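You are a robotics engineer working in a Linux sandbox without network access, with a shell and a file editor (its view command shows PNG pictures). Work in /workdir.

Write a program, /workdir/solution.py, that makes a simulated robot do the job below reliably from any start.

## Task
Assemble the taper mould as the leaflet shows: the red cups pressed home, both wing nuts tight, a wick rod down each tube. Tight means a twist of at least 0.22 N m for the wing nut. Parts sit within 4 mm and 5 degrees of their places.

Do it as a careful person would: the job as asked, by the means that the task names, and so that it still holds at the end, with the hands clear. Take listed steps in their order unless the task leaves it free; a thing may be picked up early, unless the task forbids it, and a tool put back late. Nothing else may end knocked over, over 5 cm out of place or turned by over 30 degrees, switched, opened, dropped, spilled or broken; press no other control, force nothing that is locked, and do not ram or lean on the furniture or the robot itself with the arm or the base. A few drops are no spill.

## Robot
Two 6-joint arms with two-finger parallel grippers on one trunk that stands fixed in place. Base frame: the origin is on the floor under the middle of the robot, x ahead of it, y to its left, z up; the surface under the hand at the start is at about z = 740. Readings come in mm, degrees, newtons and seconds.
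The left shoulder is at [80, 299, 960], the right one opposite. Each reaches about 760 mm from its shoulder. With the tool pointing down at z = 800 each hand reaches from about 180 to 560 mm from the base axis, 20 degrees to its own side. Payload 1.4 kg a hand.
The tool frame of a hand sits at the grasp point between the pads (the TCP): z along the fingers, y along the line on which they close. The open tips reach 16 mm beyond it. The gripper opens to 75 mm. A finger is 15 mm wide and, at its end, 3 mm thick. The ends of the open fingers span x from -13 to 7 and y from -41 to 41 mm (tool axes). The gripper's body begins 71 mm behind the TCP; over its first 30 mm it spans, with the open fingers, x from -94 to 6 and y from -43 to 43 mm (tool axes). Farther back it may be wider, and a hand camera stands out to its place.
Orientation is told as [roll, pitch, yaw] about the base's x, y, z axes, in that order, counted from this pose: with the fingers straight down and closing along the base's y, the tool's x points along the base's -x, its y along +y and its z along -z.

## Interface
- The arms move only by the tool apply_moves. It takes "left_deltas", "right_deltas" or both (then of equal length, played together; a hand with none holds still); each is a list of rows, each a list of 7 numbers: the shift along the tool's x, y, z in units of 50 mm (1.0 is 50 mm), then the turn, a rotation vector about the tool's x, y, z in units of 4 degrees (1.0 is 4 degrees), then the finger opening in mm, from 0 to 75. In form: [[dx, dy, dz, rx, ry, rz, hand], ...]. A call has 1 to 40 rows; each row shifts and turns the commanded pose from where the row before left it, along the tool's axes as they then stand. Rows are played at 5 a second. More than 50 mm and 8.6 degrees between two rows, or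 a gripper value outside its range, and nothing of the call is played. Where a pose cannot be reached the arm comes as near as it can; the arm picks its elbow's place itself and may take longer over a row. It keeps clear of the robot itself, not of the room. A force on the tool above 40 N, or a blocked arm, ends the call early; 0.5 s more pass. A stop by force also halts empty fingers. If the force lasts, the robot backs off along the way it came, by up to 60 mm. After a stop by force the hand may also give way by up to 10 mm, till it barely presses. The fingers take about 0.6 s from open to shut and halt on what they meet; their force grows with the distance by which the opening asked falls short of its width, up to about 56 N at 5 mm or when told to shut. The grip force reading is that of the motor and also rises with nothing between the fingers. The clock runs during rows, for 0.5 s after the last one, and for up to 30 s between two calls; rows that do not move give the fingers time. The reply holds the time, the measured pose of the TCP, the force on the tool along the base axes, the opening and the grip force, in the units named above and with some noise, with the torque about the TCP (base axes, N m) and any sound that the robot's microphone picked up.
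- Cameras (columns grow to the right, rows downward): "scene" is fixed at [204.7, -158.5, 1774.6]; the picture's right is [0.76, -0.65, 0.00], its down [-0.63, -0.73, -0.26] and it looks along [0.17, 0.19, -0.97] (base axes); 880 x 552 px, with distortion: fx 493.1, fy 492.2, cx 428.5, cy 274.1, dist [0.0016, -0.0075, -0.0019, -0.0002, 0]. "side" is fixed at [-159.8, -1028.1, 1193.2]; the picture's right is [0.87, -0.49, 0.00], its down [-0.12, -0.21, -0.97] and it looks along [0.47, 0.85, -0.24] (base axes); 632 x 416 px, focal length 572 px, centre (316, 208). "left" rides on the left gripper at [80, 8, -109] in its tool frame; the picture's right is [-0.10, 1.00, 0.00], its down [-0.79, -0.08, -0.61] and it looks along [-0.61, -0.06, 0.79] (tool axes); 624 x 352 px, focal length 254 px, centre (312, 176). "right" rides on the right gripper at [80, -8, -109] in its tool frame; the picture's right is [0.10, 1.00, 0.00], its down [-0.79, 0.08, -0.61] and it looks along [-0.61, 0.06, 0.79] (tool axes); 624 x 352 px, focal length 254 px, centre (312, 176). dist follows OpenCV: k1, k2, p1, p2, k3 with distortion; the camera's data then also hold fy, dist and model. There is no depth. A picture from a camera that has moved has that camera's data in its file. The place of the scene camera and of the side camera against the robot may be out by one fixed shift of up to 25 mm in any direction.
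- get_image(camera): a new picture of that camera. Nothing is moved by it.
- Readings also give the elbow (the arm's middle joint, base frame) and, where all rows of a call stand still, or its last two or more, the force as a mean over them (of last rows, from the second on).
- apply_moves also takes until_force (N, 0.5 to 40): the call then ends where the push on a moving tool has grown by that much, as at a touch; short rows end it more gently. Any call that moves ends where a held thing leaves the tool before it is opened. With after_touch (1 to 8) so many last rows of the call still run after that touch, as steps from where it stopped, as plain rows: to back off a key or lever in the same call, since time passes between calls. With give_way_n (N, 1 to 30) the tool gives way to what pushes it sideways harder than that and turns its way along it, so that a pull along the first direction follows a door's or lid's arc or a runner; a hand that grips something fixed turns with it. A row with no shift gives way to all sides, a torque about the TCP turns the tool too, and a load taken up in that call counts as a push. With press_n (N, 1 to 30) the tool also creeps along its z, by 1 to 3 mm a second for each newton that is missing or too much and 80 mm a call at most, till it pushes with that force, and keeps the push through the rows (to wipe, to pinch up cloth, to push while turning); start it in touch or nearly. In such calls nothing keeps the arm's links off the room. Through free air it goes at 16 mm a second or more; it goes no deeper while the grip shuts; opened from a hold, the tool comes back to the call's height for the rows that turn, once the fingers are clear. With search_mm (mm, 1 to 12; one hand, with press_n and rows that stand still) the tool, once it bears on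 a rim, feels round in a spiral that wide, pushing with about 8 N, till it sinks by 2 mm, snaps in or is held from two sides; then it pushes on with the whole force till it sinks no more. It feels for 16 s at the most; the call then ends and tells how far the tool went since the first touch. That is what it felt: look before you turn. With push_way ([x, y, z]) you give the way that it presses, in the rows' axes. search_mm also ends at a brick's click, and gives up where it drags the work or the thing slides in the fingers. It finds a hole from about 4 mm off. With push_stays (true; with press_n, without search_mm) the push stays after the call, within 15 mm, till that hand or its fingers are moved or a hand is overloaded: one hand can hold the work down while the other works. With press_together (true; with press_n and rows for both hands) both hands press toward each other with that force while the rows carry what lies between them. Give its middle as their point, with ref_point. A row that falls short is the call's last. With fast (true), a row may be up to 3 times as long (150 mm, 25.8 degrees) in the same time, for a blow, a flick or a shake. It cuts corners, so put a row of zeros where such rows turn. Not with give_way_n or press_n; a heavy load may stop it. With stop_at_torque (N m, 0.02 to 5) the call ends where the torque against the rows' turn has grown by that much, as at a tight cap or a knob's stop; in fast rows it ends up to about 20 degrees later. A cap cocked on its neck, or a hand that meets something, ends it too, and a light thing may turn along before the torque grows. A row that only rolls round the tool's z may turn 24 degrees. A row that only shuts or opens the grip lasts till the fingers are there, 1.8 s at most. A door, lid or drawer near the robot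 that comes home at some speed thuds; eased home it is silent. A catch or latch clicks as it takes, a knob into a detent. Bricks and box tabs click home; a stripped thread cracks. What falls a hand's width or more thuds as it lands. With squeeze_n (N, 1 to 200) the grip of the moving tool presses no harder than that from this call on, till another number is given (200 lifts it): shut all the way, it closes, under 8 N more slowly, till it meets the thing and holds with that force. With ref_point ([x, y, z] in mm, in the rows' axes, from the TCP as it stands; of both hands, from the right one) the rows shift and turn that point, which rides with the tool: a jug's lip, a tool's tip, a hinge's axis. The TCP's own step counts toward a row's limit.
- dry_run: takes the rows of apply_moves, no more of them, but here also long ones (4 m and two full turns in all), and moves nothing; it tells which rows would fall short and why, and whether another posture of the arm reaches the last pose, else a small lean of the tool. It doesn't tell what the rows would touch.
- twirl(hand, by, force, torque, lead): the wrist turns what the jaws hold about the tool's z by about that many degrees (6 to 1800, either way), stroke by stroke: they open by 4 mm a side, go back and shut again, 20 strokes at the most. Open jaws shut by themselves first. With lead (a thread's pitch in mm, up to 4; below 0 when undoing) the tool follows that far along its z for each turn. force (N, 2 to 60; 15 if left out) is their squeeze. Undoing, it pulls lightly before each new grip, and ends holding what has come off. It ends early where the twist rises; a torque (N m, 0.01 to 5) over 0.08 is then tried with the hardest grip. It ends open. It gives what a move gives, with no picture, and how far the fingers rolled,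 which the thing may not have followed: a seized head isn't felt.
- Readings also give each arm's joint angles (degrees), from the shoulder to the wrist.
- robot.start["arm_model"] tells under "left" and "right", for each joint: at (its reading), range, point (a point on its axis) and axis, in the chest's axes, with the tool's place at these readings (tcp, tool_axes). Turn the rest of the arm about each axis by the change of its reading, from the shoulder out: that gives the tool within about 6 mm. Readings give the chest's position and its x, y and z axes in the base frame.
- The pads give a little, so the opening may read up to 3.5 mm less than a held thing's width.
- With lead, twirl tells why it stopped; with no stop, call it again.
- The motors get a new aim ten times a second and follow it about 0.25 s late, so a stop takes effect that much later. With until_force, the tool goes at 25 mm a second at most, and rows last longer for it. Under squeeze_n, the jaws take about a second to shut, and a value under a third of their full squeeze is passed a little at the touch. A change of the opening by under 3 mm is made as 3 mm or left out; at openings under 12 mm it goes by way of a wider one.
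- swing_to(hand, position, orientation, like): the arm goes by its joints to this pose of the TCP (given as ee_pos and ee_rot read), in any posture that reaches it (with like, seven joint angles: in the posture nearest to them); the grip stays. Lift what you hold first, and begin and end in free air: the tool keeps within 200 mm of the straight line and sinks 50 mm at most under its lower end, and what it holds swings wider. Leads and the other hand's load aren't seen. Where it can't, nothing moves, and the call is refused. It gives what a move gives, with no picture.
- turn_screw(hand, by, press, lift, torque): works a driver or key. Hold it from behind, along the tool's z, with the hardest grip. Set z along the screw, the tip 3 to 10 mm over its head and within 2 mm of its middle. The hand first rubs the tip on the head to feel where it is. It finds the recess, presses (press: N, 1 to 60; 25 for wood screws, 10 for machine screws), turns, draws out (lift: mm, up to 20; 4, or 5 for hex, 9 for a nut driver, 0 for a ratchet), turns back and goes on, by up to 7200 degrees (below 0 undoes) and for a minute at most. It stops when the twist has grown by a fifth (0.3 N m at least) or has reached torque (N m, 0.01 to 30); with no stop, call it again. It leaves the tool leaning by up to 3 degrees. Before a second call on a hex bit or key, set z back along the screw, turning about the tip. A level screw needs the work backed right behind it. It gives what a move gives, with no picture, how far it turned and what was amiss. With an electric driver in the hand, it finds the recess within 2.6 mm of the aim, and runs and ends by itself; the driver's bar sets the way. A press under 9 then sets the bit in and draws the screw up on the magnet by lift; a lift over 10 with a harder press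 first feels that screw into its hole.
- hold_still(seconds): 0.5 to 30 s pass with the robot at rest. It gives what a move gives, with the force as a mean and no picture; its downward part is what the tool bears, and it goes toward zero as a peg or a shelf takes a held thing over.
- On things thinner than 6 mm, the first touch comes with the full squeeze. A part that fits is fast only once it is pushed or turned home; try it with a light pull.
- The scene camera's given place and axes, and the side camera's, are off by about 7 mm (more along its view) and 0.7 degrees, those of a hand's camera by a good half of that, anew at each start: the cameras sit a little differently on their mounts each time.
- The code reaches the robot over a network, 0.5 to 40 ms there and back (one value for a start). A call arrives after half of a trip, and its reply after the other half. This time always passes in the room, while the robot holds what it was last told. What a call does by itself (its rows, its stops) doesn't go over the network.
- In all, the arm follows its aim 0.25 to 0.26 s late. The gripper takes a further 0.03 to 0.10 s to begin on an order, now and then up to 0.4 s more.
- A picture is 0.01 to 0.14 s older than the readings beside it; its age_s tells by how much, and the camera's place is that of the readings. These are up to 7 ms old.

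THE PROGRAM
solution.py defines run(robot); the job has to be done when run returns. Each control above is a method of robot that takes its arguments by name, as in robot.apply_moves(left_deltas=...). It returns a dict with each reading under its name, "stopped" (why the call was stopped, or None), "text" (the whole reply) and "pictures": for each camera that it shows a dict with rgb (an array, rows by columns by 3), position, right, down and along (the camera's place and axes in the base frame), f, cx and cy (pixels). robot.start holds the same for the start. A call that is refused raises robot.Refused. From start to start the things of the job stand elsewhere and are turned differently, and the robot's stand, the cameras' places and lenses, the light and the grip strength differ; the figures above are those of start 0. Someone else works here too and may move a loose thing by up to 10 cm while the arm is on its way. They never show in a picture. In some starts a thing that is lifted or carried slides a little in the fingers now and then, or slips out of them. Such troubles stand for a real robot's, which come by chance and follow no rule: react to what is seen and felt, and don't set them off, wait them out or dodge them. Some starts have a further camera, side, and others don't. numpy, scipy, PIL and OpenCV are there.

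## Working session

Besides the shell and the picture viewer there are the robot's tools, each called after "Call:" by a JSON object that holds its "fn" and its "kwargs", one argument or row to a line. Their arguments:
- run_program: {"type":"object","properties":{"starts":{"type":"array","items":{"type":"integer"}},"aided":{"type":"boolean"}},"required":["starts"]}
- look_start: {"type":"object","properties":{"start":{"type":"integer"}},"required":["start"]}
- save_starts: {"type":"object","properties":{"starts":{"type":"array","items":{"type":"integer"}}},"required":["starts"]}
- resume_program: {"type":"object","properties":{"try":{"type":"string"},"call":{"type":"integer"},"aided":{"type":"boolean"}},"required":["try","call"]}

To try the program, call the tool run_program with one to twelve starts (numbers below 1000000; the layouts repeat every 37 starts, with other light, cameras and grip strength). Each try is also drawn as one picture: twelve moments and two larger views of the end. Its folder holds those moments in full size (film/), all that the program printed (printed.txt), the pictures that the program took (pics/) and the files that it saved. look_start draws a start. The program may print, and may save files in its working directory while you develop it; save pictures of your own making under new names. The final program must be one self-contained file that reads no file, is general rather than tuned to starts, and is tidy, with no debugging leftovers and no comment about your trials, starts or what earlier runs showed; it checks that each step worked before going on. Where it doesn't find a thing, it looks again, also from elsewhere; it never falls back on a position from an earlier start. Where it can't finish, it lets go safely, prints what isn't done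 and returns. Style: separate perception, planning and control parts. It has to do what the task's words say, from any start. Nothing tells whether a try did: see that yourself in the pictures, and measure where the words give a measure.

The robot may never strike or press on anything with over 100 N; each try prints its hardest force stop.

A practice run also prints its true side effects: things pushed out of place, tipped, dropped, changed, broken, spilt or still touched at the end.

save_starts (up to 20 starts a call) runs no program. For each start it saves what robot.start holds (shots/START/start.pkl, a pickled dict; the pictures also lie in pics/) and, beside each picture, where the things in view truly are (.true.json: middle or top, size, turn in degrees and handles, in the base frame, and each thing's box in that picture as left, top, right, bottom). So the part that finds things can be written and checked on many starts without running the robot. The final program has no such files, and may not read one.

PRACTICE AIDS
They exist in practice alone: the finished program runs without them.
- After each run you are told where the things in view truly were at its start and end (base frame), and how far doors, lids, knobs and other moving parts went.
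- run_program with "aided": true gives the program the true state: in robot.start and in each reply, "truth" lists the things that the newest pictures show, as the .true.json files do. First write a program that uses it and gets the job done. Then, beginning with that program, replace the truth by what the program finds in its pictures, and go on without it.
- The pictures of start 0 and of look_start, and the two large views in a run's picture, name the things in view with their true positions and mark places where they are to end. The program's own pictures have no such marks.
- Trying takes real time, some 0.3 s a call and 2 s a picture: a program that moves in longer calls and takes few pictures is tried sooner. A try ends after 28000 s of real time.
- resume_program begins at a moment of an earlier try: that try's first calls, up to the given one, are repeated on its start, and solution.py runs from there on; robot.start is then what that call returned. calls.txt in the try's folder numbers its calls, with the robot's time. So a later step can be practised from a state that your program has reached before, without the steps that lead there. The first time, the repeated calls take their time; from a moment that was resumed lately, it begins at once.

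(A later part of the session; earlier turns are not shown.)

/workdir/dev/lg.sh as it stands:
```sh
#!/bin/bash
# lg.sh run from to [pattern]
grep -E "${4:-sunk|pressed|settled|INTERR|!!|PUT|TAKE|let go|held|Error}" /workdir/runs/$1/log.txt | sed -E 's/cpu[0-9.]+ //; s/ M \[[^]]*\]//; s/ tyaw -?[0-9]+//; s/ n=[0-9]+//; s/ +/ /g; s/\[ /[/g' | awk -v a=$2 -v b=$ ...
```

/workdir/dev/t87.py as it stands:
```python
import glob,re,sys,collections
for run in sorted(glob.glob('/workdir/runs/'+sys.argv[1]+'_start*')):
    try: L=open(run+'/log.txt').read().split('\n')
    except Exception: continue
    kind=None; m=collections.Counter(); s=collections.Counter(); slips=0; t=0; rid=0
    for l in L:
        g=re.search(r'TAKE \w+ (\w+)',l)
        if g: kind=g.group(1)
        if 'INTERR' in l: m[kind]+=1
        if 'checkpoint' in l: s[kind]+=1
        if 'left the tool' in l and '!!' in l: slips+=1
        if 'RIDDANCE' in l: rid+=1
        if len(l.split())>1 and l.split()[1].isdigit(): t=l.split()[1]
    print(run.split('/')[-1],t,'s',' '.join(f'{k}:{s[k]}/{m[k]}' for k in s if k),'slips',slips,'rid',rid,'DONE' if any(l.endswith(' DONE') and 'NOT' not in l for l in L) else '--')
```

Call:
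{"fn": "run_program", "kwargs": {
  "starts": [160,161,162,163,164,165,166,167,168,169,170,171],
  "aided": true
}}

```text
start 160: the program ran to its end; ended at 1913 s after 843 calls; force stops 0; side effects: none; picture: runs/037_start160/film.png
truly, at the start (base frame, mm): mould tube middle [450.0, 209.0, 794.0], turned 29.0 degrees; wick rod middle [414.0, -440.0, 810.0], turned -90.0 degrees; mould tube middle [676.0, 85.0, 794.0], turned -88.0 degrees; wick rod middle [484.0, -441.0, 810.0], turned -90.0 degrees; mould tube middle [547.0, 82.0, 794.0], turned 146.0 degrees; wick rod middle [554.0, -440.0, 810.0], turned -90.0 degrees; mould tube middle [365.0, 110.0, 794.0], turned 172.0 degrees; wick rod middle [626.0, -441.0, 810.0], turned -90.0 degrees; guide plate middle [637.0, -120.0, 771.0], turned -90.0 degrees; tip cup middle [376.0, 37.0, 768.0], turned 33.0 degrees; tip cup middle [533.0, 253.0, 768.0], turned 106.0 degrees; tip cup middle [407.0, -81.0, 768.0], turned -79.0 degrees; tip cup middle [665.0, 245.0, 768.0], turned -39.0 degrees; wing nut middle [418.0, -341.0, 760.0], turned -56.0 degrees; wing nut middle [422.0, -500.0, 757.0], turned -40.0 degrees
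truly, at the end (base frame, mm): mould tube middle [510.0, -198.0, 826.0], turned -17.0 degrees; wick rod middle [510.0, -41.0, 828.0], turned 0.0 degrees; mould tube middle [510.0, -146.0, 826.0], turned -91.0 degrees; wick rod middle [510.0, -94.0, 828.0], turned 0.0 degrees; mould tube middle [510.0, -42.0, 826.0], turned 131.0 degrees; wick rod middle [510.0, -146.0, 828.0], turned 0.0 degrees; mould tube middle [510.0, -94.0, 826.0], turned 160.0 degrees; wick rod middle [510.0, -199.0, 828.0], turned 0.0 degrees; guide plate middle [510.0, -120.0, 849.0], turned 90.0 degrees; tip cup middle [510.0, -146.0, 782.0], turned 86.0 degrees; tip cup middle [510.0, -94.0, 782.0], turned 70.0 degrees; tip cup middle [510.0, -198.0, 782.0], turned -78.0 degrees; tip cup middle [510.0, -42.0, 782.0], turned 24.0 degrees; wing nut middle [510.0, -252.0, 863.0], turned -94.0 degrees; wing nut middle [510.0, 12.0, 863.0], turned 40.0 degrees
done True

start 161: the program ran to its end; ended at 1886 s after 812 calls; force stops 0; side effects: none; picture: runs/037_start161/film.png
truly, at the start (base frame, mm): mould tube middle [382.0, 27.0, 794.0], turned 39.0 degrees; wick rod middle [414.0, -339.0, 810.0], turned -90.0 degrees; mould tube middle [411.0, 208.0, 794.0], turned -151.0 degrees; wick rod middle [484.0, -340.0, 810.0], turned -90.0 degrees; mould tube middle [318.0, 153.0, 752.0], turned -70.0 degrees; wick rod middle [554.0, -340.0, 810.0], turned -90.0 degrees; mould tube middle [585.0, 244.0, 794.0], turned 144.0 degrees; wick rod middle [626.0, -340.0, 810.0], turned -90.0 degrees; guide plate middle [637.0, -20.0, 771.0], turned -90.0 degrees; tip cup middle [402.0, 97.0, 768.0], turned 73.0 degrees; tip cup middle [659.0, 197.0, 768.0],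 turned 67.0 degrees; tip cup middle [433.0, 319.0, 768.0], turned -23.0 degrees; tip cup middle [326.0, 310.0, 756.0], turned -91.0 degrees; wing nut middle [442.0, -407.0, 750.0], turned 163.0 degrees; wing nut middle [558.0, -237.0, 760.0], turned 25.0 degrees
truly, at the end (base frame, mm): mould tube middle [510.0, -98.0, 826.0], turned 23.0 degrees; wick rod middle [510.0, 7.0, 828.0], turned 0.0 degrees; mould tube middle [510.0, 58.0, 826.0], turned -180.0 degrees; wick rod middle [511.0, 57.0, 828.0], turned 0.0 degrees; mould tube middle [510.0, -46.0, 826.0], turned -91.0 degrees; wick rod middle [510.0, -45.0, 828.0], turned 0.0 degrees; mould tube middle [510.0, 5.0, 826.0], turned 83.0 degrees; wick rod middle [511.0, -98.0, 828.0], turned 1.0 degrees; guide plate middle [510.0, -20.0, 849.0], turned 90.0 degrees; tip cup middle [510.0, -98.0, 782.0], turned -169.0 degrees; tip cup middle [510.0, -46.0, 782.0], turned 97.0 degrees; tip cup middle [510.0, 58.0, 782.0], turned -177.0 degrees; tip cup middle [510.0, 6.0, 782.0], turned 100.0 degrees; wing nut middle [510.0, 112.0, 863.0], turned -125.0 degrees; wing nut middle [510.0, -152.0, 863.0], turned 71.0 degrees
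done True

start 162: the program ran to its end; ended at 1967 s after 828 calls; force stops 0; side effects: none; picture: runs/037_start162/film.png
truly, at the start (base frame, mm): mould tube middle [318.0, 63.0, 752.0], turned -92.0 degrees; wick rod middle [414.0, -290.0, 810.0], turned -90.0 degrees; mould tube middle [319.0, 387.0, 752.0], turned 92.0 degrees; wick rod middle [484.0, -291.0, 810.0], turned -90.0 degrees; mould tube middle [579.0, 377.0, 794.0], turned -49.0 degrees; wick rod middle [554.0, -290.0, 810.0], turned -90.0 degrees; mould tube middle [427.0, 391.0, 794.0], turned 107.0 degrees; wick rod middle [626.0, -291.0, 810.0], turned -90.0 degrees; guide plate middle [637.0, 30.0, 771.0], turned -90.0 degrees; tip cup middle [385.0, 317.0, 768.0], turned -140.0 degrees; tip cup middle [389.0, 210.0, 768.0], turned 108.0 degrees; tip cup middle [617.0, 312.0, 768.0], turned -57.0 degrees; tip cup middle [469.0, 271.0, 768.0], turned -76.0 degrees; wing nut middle [606.0, -368.0, 747.0], turned 0.0 degrees; wing nut middle [595.0, -233.0, 760.0], turned -54.0 degrees; mould base middle [510.0, 30.0, 812.0], turned -90.0 degrees
truly, at the end (base frame, mm): mould tube middle [510.0, -48.0, 826.0], turned 75.0 degrees; wick rod middle [510.0, 5.0, 828.0], turned -180.0 degrees; mould tube middle [510.0, 4.0, 826.0], turned -16.0 degrees; wick rod middle [511.0, 107.0, 828.0], turned 180.0 degrees; mould tube middle [510.0, 56.0, 826.0], turned -93.0 degrees; wick rod middle [510.0, 57.0, 828.0], turned -180.0 degrees; mould tube middle [510.0, 108.0, 826.0], turned 62.0 degrees; wick rod middle [511.0, -48.0, 828.0], turned 179.0 degrees; guide plate middle [511.0, 30.0, 849.0], turned 90.0 degrees; tip cup middle [510.0, 56.0, 782.0],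 turned 83.0 degrees; tip cup middle [510.0, 108.0, 782.0], turned 28.0 degrees; tip cup middle [510.0, -48.0, 782.0], turned -157.0 degrees; tip cup middle [510.0, 4.0, 782.0], turned -111.0 degrees; wing nut middle [510.0, -102.0, 863.0], turned -81.0 degrees; wing nut middle [510.0, 162.0, 863.0], turned -125.0 degrees
done True

start 163: the program ran to its end; ended at 1642 s after 707 calls; force stops 0; side effects: none; picture: runs/037_start163/film.png
truly, at the start (base frame, mm): mould tube middle [352.0, 411.0, 752.0], turned -176.0 degrees; wick rod middle [364.0, -340.0, 810.0], turned -90.0 degrees; mould tube middle [533.0, 407.0, 752.0], turned 180.0 degrees; wick rod middle [434.0, -341.0, 810.0], turned -90.0 degrees; mould tube middle [573.0, 183.0, 794.0], turned -2.0 degrees; wick rod middle [504.0, -340.0, 810.0], turned -90.0 degrees; mould tube middle [269.0, 198.0, 752.0], turned 88.0 degrees; wick rod middle [576.0, -340.0, 810.0], turned -90.0 degrees; guide plate middle [587.0, -20.0, 771.0], turned -90.0 degrees; tip cup middle [613.0, 347.0, 768.0], turned -107.0 degrees; tip cup middle [419.0, 337.0, 768.0], turned 178.0 degrees; tip cup middle [380.0, 202.0, 768.0], turned 121.0 degrees; tip cup middle [372.0, 82.0, 768.0], turned 131.0 degrees; wing nut middle [356.0, -256.0, 760.0], turned 24.0 degrees; wing nut middle [417.0, -225.0, 760.0], turned 52.0 degrees; mould base middle [460.0, -20.0, 812.0], turned -90.0 degrees
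truly, at the end (base frame, mm): mould tube middle [460.0, -98.0, 826.0], turned 0.0 degrees; wick rod middle [460.0, -46.0, 828.0], turned 0.0 degrees; mould tube middle [460.0, 5.0, 826.0], turned -75.0 degrees; wick rod middle [460.0, 7.0, 828.0], turned 1.0 degrees; mould tube middle [460.0, 57.0, 826.0], turned -32.0 degrees; wick rod middle [460.0, 59.0, 828.0], turned 0.0 degrees; mould tube middle [460.0, -46.0, 826.0], turned 45.0 degrees; wick rod middle [460.0, -98.0, 828.0], turned 0.0 degrees; guide plate middle [461.0, -20.0, 849.0], turned -90.0 degrees; tip cup middle [460.0, -46.0, 782.0], turned -154.0 degrees; tip cup middle [460.0, 6.0, 782.0], turned 69.0 degrees; tip cup middle [460.0, 58.0, 782.0], turned 45.0 degrees; tip cup middle [460.0, -98.0, 782.0], turned 37.0 degrees; wing nut middle [460.0, 112.0, 863.0], turned 39.0 degrees; wing nut middle [460.0, -152.0, 863.0], turned -80.0 degrees
done True

start 164: the program ran to its end; ended at 1688 s after 719 calls; force stops 0; side effects: none; picture: runs/037_start164/film.png
truly, at the start (base frame, mm): mould tube middle [524.0, 286.0, 794.0], turned 101.0 degrees; wick rod middle [364.0, -290.0, 810.0], turned -90.0 degrees; mould tube middle [319.0, 143.0, 794.0], turned 165.0 degrees; wick rod middle [434.0, -291.0, 810.0], turned -90.0 degrees; mould tube middle [342.0, 459.0, 752.0], turned 2.0 degrees; wick rod middle [504.0, -290.0, 810.0], turned -90.0 degrees; mould tube middle [543.0, 383.0, 794.0], turned 6.0 degrees; wick rod middle [576.0, -290.0, 810.0], turned -90.0 degrees; guide plate middle [587.0, 30.0, 771.0], turned -90.0 degrees; tip cup middle [342.0, 70.0, 768.0], turned 96.0 degrees; tip cup middle [464.0, 314.0, 768.0], turned 95.0 degrees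; tip cup middle [332.0, 253.0, 768.0], turned 84.0 degrees; tip cup middle [338.0, 193.0, 768.0], turned 142.0 degrees; wing nut middle [472.0, -251.0, 760.0], turned -107.0 degrees; wing nut middle [464.0, -184.0, 760.0], turned -115.0 degrees; mould base middle [460.0, 30.0, 812.0], turned -90.0 degrees
truly, at the end (base frame, mm): mould tube middle [460.0, 56.0, 826.0], turned 71.0 degrees; wick rod middle [461.0, 107.0, 828.0], turned -1.0 degrees; mould tube middle [461.0, 108.0, 826.0], turned 165.0 degrees; wick rod middle [460.0, 5.0, 828.0], turned -180.0 degrees; mould tube middle [460.0, -48.0, 826.0], turned -169.0 degrees; wick rod middle [461.0, 56.0, 828.0], turned 180.0 degrees; mould tube middle [460.0, 4.0, 826.0], turned -37.0 degrees; wick rod middle [460.0, -48.0, 828.0], turned 178.0 degrees; guide plate middle [460.0, 30.0, 849.0], turned -90.0 degrees; tip cup middle [460.0, 56.0, 782.0], turned 82.0 degrees; tip cup middle [460.0, -48.0, 782.0], turned 11.0 degrees; tip cup middle [460.0, 108.0, 782.0], turned 58.0 degrees; tip cup middle [460.0, 4.0, 782.0], turned -7.0 degrees; wing nut middle [460.0, -102.0, 863.0], turned 98.0 degrees; wing nut middle [460.0, 162.0, 863.0], turned 52.0 degrees
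done True

start 165: the program ran to its end; ended at 3010 s after 1215 calls; force stops 2, the hardest at 40 N; side effects: none; picture: runs/037_start165/film.png
truly, at the start (base frame, mm): mould tube middle [436.0, -62.0, 794.0], turned 45.0 degrees; wick rod middle [414.0, -390.0, 810.0], turned -90.0 degrees; mould tube middle [495.0, 290.0, 794.0], turned 19.0 degrees; wick rod middle [484.0, -391.0, 810.0], turned -90.0 degrees; mould tube middle [492.0, 219.0, 794.0], turned -173.0 degrees; wick rod middle [554.0, -390.0, 810.0], turned -90.0 degrees; mould tube middle [675.0, 252.0, 794.0], turned -132.0 degrees; wick rod middle [626.0, -391.0, 810.0], turned -90.0 degrees; guide plate middle [637.0, -70.0, 771.0], turned -90.0 degrees; tip cup middle [447.0, 116.0, 768.0], turned -18.0 degrees; tip cup middle [395.0, 25.0, 768.0], turned 87.0 degrees; tip cup middle [363.0, 272.0, 768.0], turned -104.0 degrees; tip cup middle [425.0, 287.0, 768.0], turned 172.0 degrees; wing nut middle [613.0, -258.0, 760.0], turned 179.0 degrees; wing nut middle [412.0, -256.0, 760.0], turned -104.0 degrees
truly, at the end (base frame, mm): mould tube middle [510.0, -150.0, 838.0], turned 76.0 degrees; wick rod middle [511.0, -45.0, 828.0], turned 11.0 degrees; mould tube middle [511.0, 8.0, 826.0], turned -13.0 degrees; wick rod middle [510.0, 8.0, 828.0], turned -8.0 degrees; mould tube middle [511.0, -44.0, 826.0], turned 127.0 degrees; wick rod middle [511.0, -97.0, 828.0], turned 17.0 degrees; mould tube middle [511.0, -96.0, 826.0], turned -177.0 degrees; wick rod middle [438.0, -206.0, 756.0], turned 160.0 degrees; guide plate middle [512.0, -70.0, 849.0], turned 90.0 degrees; tip cup middle [511.0, 8.0, 782.0], turned 3.0 degrees; tip cup middle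 [511.0, -148.0, 782.0], turned 80.0 degrees; tip cup middle [511.0, -44.0, 782.0], turned -133.0 degrees; tip cup middle [511.0, -96.0, 782.0], turned 80.0 degrees; wing nut middle [511.0, 62.0, 863.0], turned 21.0 degrees; wing nut middle [511.0, -202.0, 863.0], turned 84.0 degrees
RuntimeError('time cap')

start 166: the program ran to its end; ended at 1800 s after 767 calls; force stops 0; side effects: none; picture: runs/037_start166/film.png
truly, at the start (base frame, mm): mould tube middle [386.0, 304.0, 794.0], turned -156.0 degrees; wick rod middle [414.0, -290.0, 810.0], turned -90.0 degrees; mould tube middle [521.0, 205.0, 794.0], turned -88.0 degrees; wick rod middle [484.0, -291.0, 810.0], turned -90.0 degrees; mould tube middle [610.0, 303.0, 794.0], turned 112.0 degrees; wick rod middle [554.0, -290.0, 810.0], turned -90.0 degrees; mould tube middle [586.0, 166.0, 794.0], turned 4.0 degrees; wick rod middle [626.0, -291.0, 810.0], turned -90.0 degrees; guide plate middle [637.0, 30.0, 771.0], turned -90.0 degrees; tip cup middle [458.0, 272.0, 768.0], turned -34.0 degrees; tip cup middle [430.0, 38.0, 768.0], turned -89.0 degrees; tip cup middle [535.0, 438.0, 756.0], turned -178.0 degrees; tip cup middle [405.0, 398.0, 768.0], turned -42.0 degrees; wing nut middle [535.0, -333.0, 760.0], turned -161.0 degrees; wing nut middle [505.0, -217.0, 760.0], turned -38.0 degrees; mould base middle [510.0, 30.0, 812.0], turned -90.0 degrees
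truly, at the end (base frame, mm): mould tube middle [510.0, 108.0, 826.0], turned 172.0 degrees; wick rod middle [510.0, 5.0, 828.0], turned 0.0 degrees; mould tube middle [511.0, 56.0, 826.0], turned -164.0 degrees; wick rod middle [510.0, 108.0, 828.0], turned 1.0 degrees; mould tube middle [510.0, 4.0, 826.0], turned 64.0 degrees; wick rod middle [511.0, 57.0, 828.0], turned 180.0 degrees; mould tube middle [510.0, -48.0, 826.0], turned -45.0 degrees; wick rod middle [511.0, -47.0, 828.0], turned 180.0 degrees; guide plate middle [510.0, 30.0, 849.0], turned 90.0 degrees; tip cup middle [510.0, 4.0, 782.0], turned -78.0 degrees; tip cup middle [510.0, 108.0, 782.0], turned -128.0 degrees; tip cup middle [510.0, -48.0, 782.0], turned 96.0 degrees; tip cup middle [510.0, 56.0, 782.0], turned 170.0 degrees; wing nut middle [510.0, -102.0, 863.0], turned 100.0 degrees; wing nut middle [510.0, 162.0, 863.0], turned 25.0 degrees
done True

start 167: the program ran to its end; ended at 1862 s after 788 calls; force stops 0; side effects: none; picture: runs/037_start167/film.png
truly, at the start (base frame, mm): mould tube middle [319.0, 161.0, 794.0], turned -28.0 degrees; wick rod middle [364.0, -440.0, 810.0], turned -90.0 degrees; mould tube middle [608.0, 212.0, 794.0], turned -40.0 degrees; wick rod middle [434.0, -441.0, 810.0], turned -90.0 degrees; mould tube middle [596.0, 313.0, 752.0], turned 1.0 degrees; wick rod middle [504.0, -440.0, 810.0], turned -90.0 degrees; mould tube middle [552.0, 159.0, 794.0], turned -80.0 degrees; wick rod middle [576.0, -440.0, 810.0], turned -90.0 degrees; guide plate middle [587.0, -120.0, 771.0], turned -90.0 degrees; tip cup middle [397.0, 192.0, 768.0], turned 42.0 degrees; tip cup middle [339.0, -33.0, 768.0], turned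 83.0 degrees; tip cup middle [317.0, 94.0, 768.0], turned -178.0 degrees; tip cup middle [486.0, 291.0, 756.0], turned 178.0 degrees; wing nut middle [565.0, -509.0, 750.0], turned 101.0 degrees; wing nut middle [376.0, -364.0, 760.0], turned 38.0 degrees; mould base middle [460.0, -120.0, 812.0], turned -90.0 degrees
truly, at the end (base frame, mm): mould tube middle [460.0, -42.0, 826.0], turned -58.0 degrees; wick rod middle [460.0, -42.0, 828.0], turned 0.0 degrees; mould tube middle [460.0, -146.0, 826.0], turned -116.0 degrees; wick rod middle [460.0, -93.0, 828.0], turned 0.0 degrees; mould tube middle [460.0, -198.0, 826.0], turned -71.0 degrees; wick rod middle [460.0, -145.0, 828.0], turned 0.0 degrees; mould tube middle [460.0, -94.0, 826.0], turned -140.0 degrees; wick rod middle [460.0, -197.0, 828.0], turned 0.0 degrees; guide plate middle [460.0, -120.0, 849.0], turned -90.0 degrees; tip cup middle [460.0, -42.0, 782.0], turned -21.0 degrees; tip cup middle [460.0, -94.0, 782.0], turned 73.0 degrees; tip cup middle [460.0, -198.0, 782.0], turned -134.0 degrees; tip cup middle [460.0, -146.0, 782.0], turned -4.0 degrees; wing nut middle [460.0, 12.0, 863.0], turned 37.0 degrees; wing nut middle [460.0, -252.0, 863.0], turned -112.0 degrees
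done True

start 168: the program ran to its end; ended at 1890 s after 825 calls; force stops 0; side effects: none; picture: runs/037_start168/film.png
truly, at the start (base frame, mm): mould tube middle [431.0, 58.0, 794.0], turned -71.0 degrees; wick rod middle [414.0, -390.0, 810.0], turned -90.0 degrees; mould tube middle [421.0, 214.0, 794.0], turned 81.0 degrees; wick rod middle [484.0, -391.0, 810.0], turned -90.0 degrees; mould tube middle [395.0, 364.0, 752.0], turned -176.0 degrees; wick rod middle [554.0, -390.0, 810.0], turned -90.0 degrees; mould tube middle [401.0, 109.0, 794.0], turned 56.0 degrees; wick rod middle [626.0, -391.0, 810.0], turned -90.0 degrees; guide plate middle [637.0, -70.0, 771.0], turned -90.0 degrees; tip cup middle [391.0, -90.0, 768.0], turned 177.0 degrees; tip cup middle [553.0, 300.0, 768.0], turned -168.0 degrees; tip cup middle [367.0, 196.0, 768.0], turned 80.0 degrees; tip cup middle [705.0, 173.0, 756.0], turned -94.0 degrees; wing nut middle [604.0, -456.0, 757.0], turned -48.0 degrees; wing nut middle [493.0, -275.0, 760.0], turned -56.0 degrees; mould base middle [510.0, -70.0, 812.0], turned -90.0 degrees
truly, at the end (base frame, mm): mould tube middle [510.0, -148.0, 826.0], turned -101.0 degrees; wick rod middle [511.0, -43.0, 828.0], turned 0.0 degrees; mould tube middle [510.0, 8.0, 826.0], turned 51.0 degrees; wick rod middle [511.0, -95.0, 828.0], turned 0.0 degrees; mould tube middle [510.0, -96.0, 826.0], turned -10.0 degrees; wick rod middle [510.0, 9.0, 828.0], turned 0.0 degrees; mould tube middle [511.0, -44.0, 826.0], turned 41.0 degrees; wick rod middle [510.0, -147.0, 828.0], turned 0.0 degrees; guide plate middle [511.0, -70.0, 849.0], turned -90.0 degrees; tip cup middle [510.0, -148.0, 782.0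], turned -172.0 degrees; tip cup middle [510.0, -44.0, 782.0], turned 148.0 degrees; tip cup middle [510.0, -96.0, 782.0], turned 37.0 degrees; tip cup middle [510.0, 8.0, 782.0], turned 133.0 degrees; wing nut middle [510.0, 62.0, 863.0], turned 40.0 degrees; wing nut middle [510.0, -202.0, 863.0], turned 69.0 degrees
done True

start 169: the program ran to its end; ended at 1724 s after 745 calls; force stops 0; side effects: none; picture: runs/037_start169/film.png
truly, at the start (base frame, mm): mould tube middle [307.0, 32.0, 794.0], turned -77.0 degrees; wick rod middle [314.0, -289.0, 810.0], turned -90.0 degrees; mould tube middle [302.0, 103.0, 794.0], turned 42.0 degrees; wick rod middle [384.0, -290.0, 810.0], turned -90.0 degrees; mould tube middle [350.0, 403.0, 794.0], turned 107.0 degrees; wick rod middle [454.0, -290.0, 810.0], turned -90.0 degrees; mould tube middle [471.0, 233.0, 794.0], turned 96.0 degrees; wick rod middle [526.0, -290.0, 810.0], turned -90.0 degrees; guide plate middle [537.0, 30.0, 771.0], turned -90.0 degrees; tip cup middle [310.0, 187.0, 768.0], turned 26.0 degrees; tip cup middle [472.0, 374.0, 768.0], turned 52.0 degrees; tip cup middle [568.0, 440.0, 756.0], turned 0.0 degrees; tip cup middle [571.0, 347.0, 768.0], turned 150.0 degrees; wing nut middle [306.0, -217.0, 760.0], turned 176.0 degrees; wing nut middle [364.0, -210.0, 760.0], turned 124.0 degrees; mould base middle [410.0, 30.0, 812.0], turned -90.0 degrees
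truly, at the end (base frame, mm): mould tube middle [410.0, 108.0, 826.0], turned -64.0 degrees; wick rod middle [410.0, 108.0, 828.0], turned 1.0 degrees; mould tube middle [410.0, 56.0, 826.0], turned 57.0 degrees; wick rod middle [410.0, 5.0, 828.0], turned 179.0 degrees; mould tube middle [410.0, 4.0, 826.0], turned 47.0 degrees; wick rod middle [410.0, 56.0, 828.0], turned 180.0 degrees; mould tube middle [410.0, -48.0, 826.0], turned 57.0 degrees; wick rod middle [410.0, -47.0, 828.0], turned -180.0 degrees; guide plate middle [410.0, 30.0, 849.0], turned -90.0 degrees; tip cup middle [410.0, 56.0, 782.0], turned -42.0 degrees; tip cup middle [410.0, 108.0, 782.0], turned 0.0 degrees; tip cup middle [410.0, -48.0, 782.0], turned 147.0 degrees; tip cup middle [410.0, 4.0, 782.0], turned -137.0 degrees; wing nut middle [410.0, -102.0, 863.0], turned 100.0 degrees; wing nut middle [410.0, 162.0, 863.0], turned -129.0 degrees
done True

start 170: the program ran to its end; ended at 1802 s after 771 calls; force stops 0; side effects: none; picture: runs/037_start170/film.png
truly, at the start (base frame, mm): mould tube middle [509.0, 218.0, 794.0], turned 173.0 degrees; wick rod middle [364.0, -290.0, 810.0], turned -90.0 degrees; mould tube middle [373.0, 210.0, 794.0], turned -107.0 degrees; wick rod middle [434.0, -291.0, 810.0], turned -90.0 degrees; mould tube middle [450.0, 257.0, 794.0], turned -74.0 degrees; wick rod middle [504.0, -290.0, 810.0], turned -90.0 degrees; mould tube middle [269.0, 180.0, 752.0], turned 90.0 degrees; wick rod middle [576.0, -290.0, 810.0], turned -90.0 degrees; guide plate middle [587.0, 30.0, 771.0], turned -90.0 degrees; tip cup middle [278.0, 358.0, 756.0], turned 95.0 degrees; tip cup middle [343.0, -12.0, 768.0], turned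 -159.0 degrees; tip cup middle [518.0, 317.0, 768.0], turned -107.0 degrees; tip cup middle [604.0, 237.0, 768.0], turned -13.0 degrees; wing nut middle [467.0, -178.0, 760.0], turned 149.0 degrees; wing nut middle [585.0, -201.0, 760.0], turned -136.0 degrees; mould base middle [460.0, 30.0, 812.0], turned -90.0 degrees
truly, at the end (base frame, mm): mould tube middle [460.0, 108.0, 826.0], turned 167.0 degrees; wick rod middle [461.0, 107.0, 828.0], turned 0.0 degrees; mould tube middle [460.0, 55.0, 826.0], turned -124.0 degrees; wick rod middle [460.0, 5.0, 828.0], turned 180.0 degrees; mould tube middle [460.0, 4.0, 826.0], turned -104.0 degrees; wick rod middle [460.0, 57.0, 828.0], turned 180.0 degrees; mould tube middle [460.0, -48.0, 826.0], turned -31.0 degrees; wick rod middle [460.0, -47.0, 828.0], turned -180.0 degrees; guide plate middle [460.0, 30.0, 849.0], turned -90.0 degrees; tip cup middle [460.0, -48.0, 782.0], turned -128.0 degrees; tip cup middle [460.0, 108.0, 782.0], turned -131.0 degrees; tip cup middle [460.0, 56.0, 782.0], turned -156.0 degrees; tip cup middle [460.0, 4.0, 782.0], turned -22.0 degrees; wing nut middle [460.0, -102.0, 863.0], turned 98.0 degrees; wing nut middle [460.0, 162.0, 863.0], turned -172.0 degrees
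done True

start 171: the program ran to its end; ended at 1935 s after 830 calls; force stops 0; side effects: none; picture: runs/037_start171/film.png
truly, at the start (base frame, mm): mould tube middle [668.0, 158.0, 794.0], turned 71.0 degrees; wick rod middle [414.0, -389.0, 810.0], turned -90.0 degrees; mould tube middle [369.0, 135.0, 794.0], turned -26.0 degrees; wick rod middle [484.0, -390.0, 810.0], turned -90.0 degrees; mould tube middle [465.0, 193.0, 794.0], turned -172.0 degrees; wick rod middle [554.0, -390.0, 810.0], turned -90.0 degrees; mould tube middle [318.0, 265.0, 752.0], turned -84.0 degrees; wick rod middle [626.0, -390.0, 810.0], turned -90.0 degrees; guide plate middle [637.0, -70.0, 771.0], turned -90.0 degrees; tip cup middle [420.0, 137.0, 768.0], turned -54.0 degrees; tip cup middle [639.0, 299.0, 768.0], turned -42.0 degrees; tip cup middle [579.0, 255.0, 768.0], turned 25.0 degrees; tip cup middle [569.0, 185.0, 768.0], turned -167.0 degrees; wing nut middle [511.0, -457.0, 752.0], turned 179.0 degrees; wing nut middle [513.0, -305.0, 760.0], turned -153.0 degrees
truly, at the end (base frame, mm): mould tube middle [510.0, -148.0, 826.0], turned 27.0 degrees; wick rod middle [511.0, -43.0, 828.0], turned 0.0 degrees; mould tube middle [510.0, -44.0, 826.0], turned -42.0 degrees; wick rod middle [509.0, 8.0, 828.0], turned -1.0 degrees; mould tube middle [510.0, 8.0, 826.0], turned 158.0 degrees; wick rod middle [510.0, -97.0, 828.0], turned 1.0 degrees; mould tube middle [510.0, -96.0, 826.0], turned -14.0 degrees; wick rod middle [510.0, -148.0, 828.0], turned 0.0 degrees; guide plate middle [510.0, -70.0, 849.0], turned 90.0 degrees; tip cup middle [510.0, -96.0, 782.0], turned -12.0 degrees; tip cup middle [510.0, 8.0, 782.0],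 turned -48.0 degrees; tip cup middle [510.0, -148.0, 782.0], turned 18.0 degrees; tip cup middle [510.0, -44.0, 782.0], turned -174.0 degrees; wing nut middle [510.0, 62.0, 863.0], turned 40.0 degrees; wing nut middle [510.0, -202.0, 863.0], turned 81.0 degrees
done True
```

```bash
cd /workdir/dev; python3 t87.py 037; grep -c "UNFORESEEN\|LOGERR" ../runs/037_*/log.txt | grep -v ":0"; W=170 ./lg.sh 037_start165 150 480 'INTERR|!!|PUT|TAKE|let go|confirm|LOSE|RIDD|twisted|pushed|pressed' | head -90
```

```text
037_start160 1913 s cup:11/1 tube:11/1 plate:4/0 nut:13/2 rod:11/0 slips 6 rid 0 DONE
037_start161 1886 s cup:14/0 tube:10/0 plate:4/0 nut:14/4 rod:10/0 slips 2 rid 1 DONE
037_start162 1967 s cup:8/0 tube:13/0 plate:4/0 nut:24/8 rod:14/0 slips 0 rid 2 DONE
037_start163 1642 s cup:8/0 tube:11/0 plate:2/0 nut:17/3 rod:8/0 slips 0 rid 0 DONE
037_start164 1688 s cup:8/0 tube:9/0 plate:2/0 nut:18/4 rod:10/1 slips 1 rid 2 DONE
037_start165 3010 s cup:8/0 tube:9/0 plate:4/0 nut:23/6 rod:64/44 slips 2 rid 3 --
037_start166 1800 s cup:10/0 tube:9/0 plate:4/0 nut:16/2 rod:12/1 slips 0 rid 0 DONE
037_start167 1862 s cup:9/0 tube:10/0 plate:4/0 nut:18/4 rod:8/0 slips 2 rid 1 DONE
037_start168 1890 s cup:17/1 tube:9/0 plate:4/0 nut:14/2 rod:11/0 slips 1 rid 1 DONE
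037_start169 1724 s cup:12/1 tube:8/0 plate:2/0 nut:13/1 rod:9/0 slips 1 rid 0 DONE
037_start170 1802 s cup:13/2 tube:11/1 plate:2/0 nut:15/1 rod:11/0 slips 0 rid 1 DONE
037_start171 1935 s cup:12/1 tube:13/2 plate:4/0 nut:19/5 rod:8/0 slips 2 rid 1 DONE
 158 336 !! heard: snap
 158 336 pushed 22 tcp [-3.2 -23.6 798.7] sl 31 F [1.4 -0.4 2.6] w 31.0 g 43
 158 336 pressed tcp [-3.2 -23.6 798.7] sl 31 F [1.4 -0.4 2.6] w 31.0 g 43
 159 337 let go cup [-0. -28.6 781.4] tilt 1 err [-0. -2.6 -0.6] ttilt 0 tcp [-7.2 -19.8 796.8] sl 30 F [-0.8 1.7 -0.8] w 42.1 g 0
 161 339 confirm cup yaw -60 ev 0.88 0.77 0.72 cup [0. -26. 782.] tilt 0 err [0. 0. 0.] ttilt 0
 162 350 TAKE right tube [-73.9 7.9 793.8] tilt 0 err [0.1 -0.1 -0.2] ttilt 0 cost 0.3 slant 8 open 40
 173 370 PUT 0 cost 0.1 [0. -78. 826.] slant 7
 189 399 twisted 0.5 h 7.6 True [0.5 -0.1]
 190 402 twisted 2.0 h 0.2 True [0. 0.9]
 192 404 let go tube [-0.1 -77.3 826.1] tilt 0 err [-0.1 0.7 0.1] ttilt 0 tcp [-2.6 -79.5 852.7] sl 8 F [1.7 0.8 1. ] w 33.5 g 0
 194 405 confirm tube yaw 30 ev 0.70 0.98 0.86 tube [0. -78. 826.] tilt 0 err [0. 0. 0.] ttilt 0
 195 412 TAKE left tube [-14.7 360. 793.8] tilt 0 err [0.3 0. -0.2] ttilt 0 cost 0.8 slant 23 open 40
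 206 430 PUT 3 cost 0.4 [0. 78. 826.] slant 23
 223 464 twisted 0.5 h 7.8 True [-1. 0.3]
 224 467 twisted 2.0 h -0.6 True [0.4 0.4]
 226 468 let go tube [0.1 78. 825.4] tilt 1 err [0.1 0. -0.6] ttilt 0 tcp [-3.2 79. 852.7] sl 23 F [-0.3 0.3 -0.1] w 33.5 g 0
 228 470 confirm tube yaw -30 ev 0.71 1.01 0.81 tube [0. 78. 826.] tilt 0 err [0. 0. 0.] ttilt 0
 228 470 TAKE left tube [-17.9 288.9 793.9] tilt 0 err [0.1 -0.1 -0.1] ttilt 0 cost 1.5 slant 30 open 40
 238 486 PUT 2 cost 1.0 [0. 26. 826.] slant 30
 248 507 twisted 0.5 h 7.3 True [0.1 0.2]
 249 510 twisted 2.0 h -0.0 True [-0.1 -0.7]
 251 512 let go tube [-0.3 25.3 825.9] tilt 0 err [-0.3 -0.7 -0.1] ttilt 0 tcp [-1.6 28.4 852.2] sl 30 F [-1.2 0.4 -0.6] w 33.8 g 0
 253 513 confirm tube yaw -75 ev 0.41 0.92 0.84 tube [0. 26. 826.] tilt 0 err [0. 0. 0.] ttilt 0
 253 513 TAKE left tube [165.1 321.9 793.7] tilt 0 err [0.1 -0.1 -0.3] ttilt 0 cost 2.6 slant 37 open 40
 264 535 PUT 1 cost 1.7 [0. -26. 826.] slant 38
 277 565 twisted 0.5 h 3.5 True [0.3 0.9]
 278 568 twisted 2.0 h -0.2 True [0.4 -0.6]
 280 570 let go tube [0.3 -26.4 825.8] tilt 0 err [0.3 -0.4 -0.2] ttilt 0 tcp [-1. -23.8 854.6] sl 38 F [0. -0.6 0.3] w 33.5 g 0
 282 571 confirm tube yaw -45 ev 0.00 0.00 0.95 tube [0. -26. 826.] tilt 0 err [0. 0. 0.] ttilt 0
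 286 584 confirm tube yaw -45 ev 1.00 1.20 0.94 tube [0. -26. 826.] tilt 0 err [0. 0. 0.] ttilt 0
 286 584 TAKE right plate [126.2 0.4 771.1] tilt 0 err [-0.8 0.4 0.1] ttilt 0 cost 19.8 slant 27 open 30
 297 609 PUT Nonew cost 14.2 [-120. 75. 763.7] slant 11
 302 622 let go plate [-121.2 75. 764.3] tilt 18 err [1.8 -0. 7.3] ttilt 0 tcp [-135.2 47.7 774.7] sl 11 F [-1. -0.7 0.7] w 24.1 g 0
 303 623 TAKE right plate [-121.2 75. 757. ] tilt 0 err [1.8 -0. 0. ] ttilt 0 cost 4.8 slant 8 open 60
 315 642 PUT 0 cost 2.6 [0. 0. 849.] slant 7
 333 688 let go plate [0.6 0.2 850.2] tilt 0 err [-0.4 0.2 1.2] ttilt 0 tcp [0.7 -2.4 863.1] sl 8 F [1.3 0.3 -0.3] w 53.6 g 0
 335 690 confirm guide plate yaw -90 ev 0.55 0.65 0.67 plate [0. 0. 849.] tilt 0 err [-1. 0. 0.] ttilt 0
 335 690 TAKE right nut [-97.2 -185.9 759.6] tilt 119 err [0.8 0.1 -0.4] ttilt 119 cost 14.8 slant 48 open 54
 346 714 PUT Nonew cost 13.7 [-120.9 0.9 761.4] slant 44
 351 728 let go nut [-119.9 1.5 765.8] tilt 26 err [3.1 -3.5 2.8] ttilt 0 tcp [-126.1 7.9 775.6] sl 43 F [0.4 -1. 0.3] w 47.9 g 0
 352 729 TAKE right nut [-120.6 2.2 763.4] tilt 0 err [2.4 -2.8 0.4] ttilt 0 cost 1.7 slant 8 open 54
 363 751 PUT 0 cost 0.1 [0. -132. 866.] slant 8
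 378 779 let go nut [0.5 -132.7 872.6] tilt 0 err [0.5 -0.7 1.6] ttilt 0 tcp [-2.6 -132.5 879.1] sl 9 F [-1.7 -0.2 -0.7] w 47.9 g 0
 380 781 confirm wing nut yaw -77 ev 1.00 0.78 0.90 nut [0. -132. 870.2] tilt 0 err [0. 0. -0.8] ttilt 0
 382 785 confirm wing nut yaw -77 ev 1.00 0.64 0.92 nut [0. -132. 870.5] tilt 0 err [0. 0. -0.5] ttilt 0
 435 1011 !! stopped in row 7 (right hand): the torque grew by the amount asked; the commanded pose is now the measured one
 444 1021 confirm wing nut yaw -98 ev 1.00 0.51 0.94 nut [0. -132. 864.4] tilt 0 err [0. 0. 1.4] ttilt 0
 444 1021 TAKE right nut [101.9 -187.2 760.5] tilt 120 err [-1.1 0.8 0.5] ttilt 119 cost 25.9 slant 24 open 39
 447 1027 INTERR Trying again: the part lies otherwise than it seemed.
 449 1032 TAKE right nut [103.7 -188.1 758.3] tilt 120 err [0.7 -0.1 -1.7] ttilt 119 cost 28.1 slant 24 open 43
 460 1052 !! stopped in row 5 (right hand): the held thing left the tool; the commanded pose is now the measured one
 460 1052 INTERR Trying again: stopped in row 5 (right hand): the held thing left the tool; the commanded pose is now the measured one.
 462 1055 RIDDANCE cost 3.0 [-118.8 72.7 763.9] slant 30
 468 1068 let go nut [-118. 78.7 767.4] tilt 118 err [5. -3.3 7.4] ttilt 95 tcp [-121.5 75.7 776.6] sl 30 F [-0.4 -0.5 0.6] w 37.4 g 0
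 470 1075 TAKE left nut [-118.1 78.7 759.9] tilt 119 err [4.9 -3.3 -0.1] ttilt 95 cost 15.2 slant 48 open 54
 472 1081 INTERR Trying again: the part lies otherwise than it seemed.
 475 1091 TAKE right nut [-122.5 82.1 759.9] tilt 97 err [0.5 0.1 -0.1] ttilt 95 cost 13.5 slant 36 open 53
```

```bash
cd /workdir/dev; W=190 ./lg.sh 037_start165 590 860 'INTERR|!!|PUT|TAKE|let go|confirm|LOSE|RIDD|took|SEARCH|searched|revised' | head -90
```

```text
 591 1317 let go nut [0.3 130.8 870.2] tilt 2 err [0.3 -1.2 -0.8] ttilt 0 tcp [-5.3 133.6 877.3] sl 15 F [0.9 0.5 0.2] w 47.5 g 0
 593 1318 confirm wing nut yaw -116 ev 1.00 0.77 0.95 nut [0. 132. 870.7] tilt 0 err [0. 0. -0.3] ttilt 0
 596 1324 confirm wing nut yaw -114 ev 1.00 0.60 0.89 nut [0. 132. 870.6] tilt 0 err [0. 0. -0.4] ttilt 0
 649 1555 !! stopped in row 6 (left hand): the torque grew by the amount asked; the commanded pose is now the measured one
 664 1572 confirm wing nut yaw -160 ev 0.99 0.55 0.96 nut [0. 132. 863.5] tilt 0 err [0. 0. 0.5] ttilt 0
 666 1580 TAKE right rod [-26.1 -320.7 810.1] tilt 0 err [-1.1 -1.7 0.1] ttilt 1 cost 2.8 slant 37 open 29
 668 1583 revised rod [-25.9 -320.9 810.1] tilt 0 err [-0.9 -1.9 0.1] ttilt 1
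 670 1585 revised rod [-25.8 -320.9 810. ] tilt 0 err [-0.8 -1.9 0. ] ttilt 1
 675 1598 took tcp [-27.1 -315.7 866.3] sl 38 F [-0.8 -0.1 0. ] w 5.4 g 25
 676 1598 LOSE rod [-219.8 -390.6 745.1] tilt 88
 677 1601 PUT 3 cost 1.5 [0. 78. 874.] slant 38
 696 1640 let go rod [1.7 78.9 828.3] tilt 0 err [1.7 -0.1 0.3] ttilt 0 tcp [-2.8 79.2 885.1] sl 39 F [0.4 1.3 0. ] w 15.5 g 0
 698 1641 confirm wick rod yaw -1 ev 1.00 0.80 0.88 rod [0. 78. 827.7] tilt 0 err [0. -1. -0.3] ttilt 0
 698 1641 TAKE right rod [-96. -319.1 810. ] tilt 0 err [-1. -0.1 -0. ] ttilt 1 cost 2.1 slant 30 open 29
 700 1647 revised rod [-96. -319.1 810. ] tilt 0 err [-1. -0.1 -0. ] ttilt 1
 702 1649 revised rod [-95.5 -319.2 810.1] tilt 0 err [-0.5 -0.2 0.1] ttilt 1
 706 1659 took tcp [-95.5 -313.9 867.7] sl 30 F [-0.1 0.2 0.4] w 5.4 g 24
 708 1662 PUT 2 cost 1.1 [0. 26. 874.] slant 30
 722 1692 let go rod [1.9 25.7 828.3] tilt 0 err [1.9 -0.3 0.3] ttilt 0 tcp [-3.9 26.3 885.8] sl 31 F [-0.2 1.1 0.4] w 15.5 g 0
 724 1694 confirm wick rod yaw -0 ev 1.00 0.84 0.92 rod [0. 26. 827.7] tilt 0 err [0. 0. -0.3] ttilt 0
 724 1694 TAKE right rod [43.2 -320. 811. ] tilt 0 err [-1.8 1. 1. ] ttilt 1 cost 1.9 slant 30 open 29
 727 1699 revised rod [43.2 -320.1 810.8] tilt 0 err [-1.8 0.9 0.8] ttilt 1
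 729 1701 revised rod [44.5 -321.7 809.1] tilt 0 err [-0.5 -0.7 -0.9] ttilt 1
 734 1714 took tcp [43.8 -316.7 865.5] sl 31 F [0.5 0.1 0.4] w 5.4 g 24
 736 1717 PUT 1 cost 0.8 [0. -26. 874.] slant 31
 755 1756 let go rod [2. -24.8 827.7] tilt 0 err [2. 0.2 -0.3] ttilt 0 tcp [-3.6 -24.8 884. ] sl 31 F [-0.4 0.7 -0.4] w 15.5 g 0
 757 1757 confirm wick rod yaw -0 ev 1.00 0.74 0.86 rod [0. -26. 827.7] tilt 0 err [0. -1. -0.3] ttilt 0
 757 1757 TAKE right rod [114.1 -320.5 809.1] tilt 0 err [0.1 0.5 -0.9] ttilt 1 cost 3.6 slant 37 open 41
 759 1762 revised rod [114.4 -320.8 808.9] tilt 0 err [0.4 0.2 -1.1] ttilt 1
 761 1763 revised rod [114.5 -320.8 808.9] tilt 0 err [0.5 0.2 -1.1] ttilt 1
 766 1777 took tcp [110. -315.4 861.6] sl 37 F [1.2 0.1 0.8] w 5.4 g 24
 768 1779 PUT 0 cost 1.2 [0. -78. 874.] slant 37
 782 1807 let go rod [1.3 -78.1 827.1] tilt 0 err [1.3 -0.1 -0.9] ttilt 1 tcp [-4.8 -77.5 880.7] sl 38 F [0.1 0.3 0.6] w 13.7 g 0
 784 1809 confirm wick rod yaw 0 ev 1.00 0.28 0.28 rod [6.5 -77.6 835.1] tilt 0 err [6.5 1.4 -19.9] ttilt 2
 787 1815 confirm wick rod yaw 2 ev 1.00 0.72 0.35 rod [-4.9 -83.1 835.8] tilt 0 err [-4.9 -3.1 -3.2] ttilt 9
 787 1815 TAKE right rod [-4.9 -83.1 835.8] tilt 0 err [-4.9 -3.1 -3.2] ttilt 9 cost 0.8 slant 23 open 22
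 789 1820 confirm wick rod yaw -18 ev 1.00 0.67 0.52 rod [-0.8 -85.5 835.6] tilt 0 err [-0.8 -5.5 -3.4] ttilt 9
 789 1820 INTERR Trying again: the part lies otherwise than it seemed.
 791 1824 TAKE right rod [-0.8 -85.5 835.6] tilt 0 err [-0.8 -5.5 -3.4] ttilt 9 cost 0.9 slant 23 open 29
 793 1826 confirm wick rod yaw -19 ev 1.00 0.67 0.61 rod [-1. -85.6 836.1] tilt 0 err [-1. -5.6 -2.9] ttilt 9
 793 1826 revised rod [-1. -85.6 836.1] tilt 0 err [-1. -5.6 -2.9] ttilt 9
 796 1835 took tcp [-3.9 -80.4 896.5] sl 23 F [0.2 -1. 1.8] w 5.4 g 24
 798 1839 PUT 0 cost 0.5 [0. -78. 874.] slant 23
 814 1867 let go rod [0.8 -77. 836.1] tilt 1 err [-0.2 0. -3.9] ttilt 4 tcp [-1.3 -76.7 896.2] sl 24 F [0.3 0.7 1.2] w 15.5 g 0
 816 1869 confirm wick rod yaw -1 ev 1.00 0.94 0.82 rod [4.4 -81.2 833.9] tilt 0 err [4.4 -4.2 -5.1] ttilt 6
 818 1871 confirm wick rod yaw 5 ev 1.00 0.86 0.68 rod [4.3 -81.4 833.8] tilt 0 err [4.3 -4.4 -5.2] ttilt 6
 818 1871 TAKE right rod [4.3 -81.4 833.8] tilt 0 err [4.3 -4.4 -5.2] ttilt 6 cost 0.8 slant 23 open 22
 820 1874 confirm wick rod yaw 0 ev 1.00 0.79 0.65 rod [4. -80.8 834.1] tilt 0 err [4. -3.8 -4.9] ttilt 6
 820 1874 revised rod [4. -80.8 834.1] tilt 0 err [4. -3.8 -4.9] ttilt 6
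 825 1887 took tcp [2.2 -79.4 895.9] sl 23 F [0.7 0.1 1.7] w 5.4 g 23
 827 1891 PUT 0 cost 0.5 [0. -78. 874.] slant 23
 846 1926 let go rod [6. -77.9 834.1] tilt 1 err [5. -0.9 -5.9] ttilt 4 tcp [3.1 -79.1 895.9] sl 25 F [0.9 0.5 1.7] w 15.5 g 0
 848 1928 confirm wick rod yaw -1 ev 1.00 0.84 0.71 rod [4.4 -82.4 833.9] tilt 0 err [4.4 -4.4 -5.1] ttilt 6
 851 1932 confirm wick rod yaw -1 ev 1.00 0.78 0.65 rod [-4.1 -82.7 835.9] tilt 0 err [-4.1 -4.7 -3.1] ttilt 6
 851 1932 TAKE right rod [-4.1 -82.7 835.9] tilt 0 err [-4.1 -4.7 -3.1] ttilt 6 cost 0.8 slant 23 open 22
 853 1936 confirm wick rod yaw 0 ev 1.00 0.92 0.81 rod [3.9 -82.2 834.4] tilt 0 err [3.9 -4.2 -4.6] ttilt 6
 853 1936 revised rod [3.9 -82.2 834.4] tilt 0 err [3.9 -4.2 -4.6] ttilt 6
 857 1946 took tcp [2.1 -79.6 895.7] sl 23 F [1.6 0.7 2.3] w 5.4 g 21
 859 1951 PUT 0 cost 0.5 [0. -78. 874.] slant 23
```

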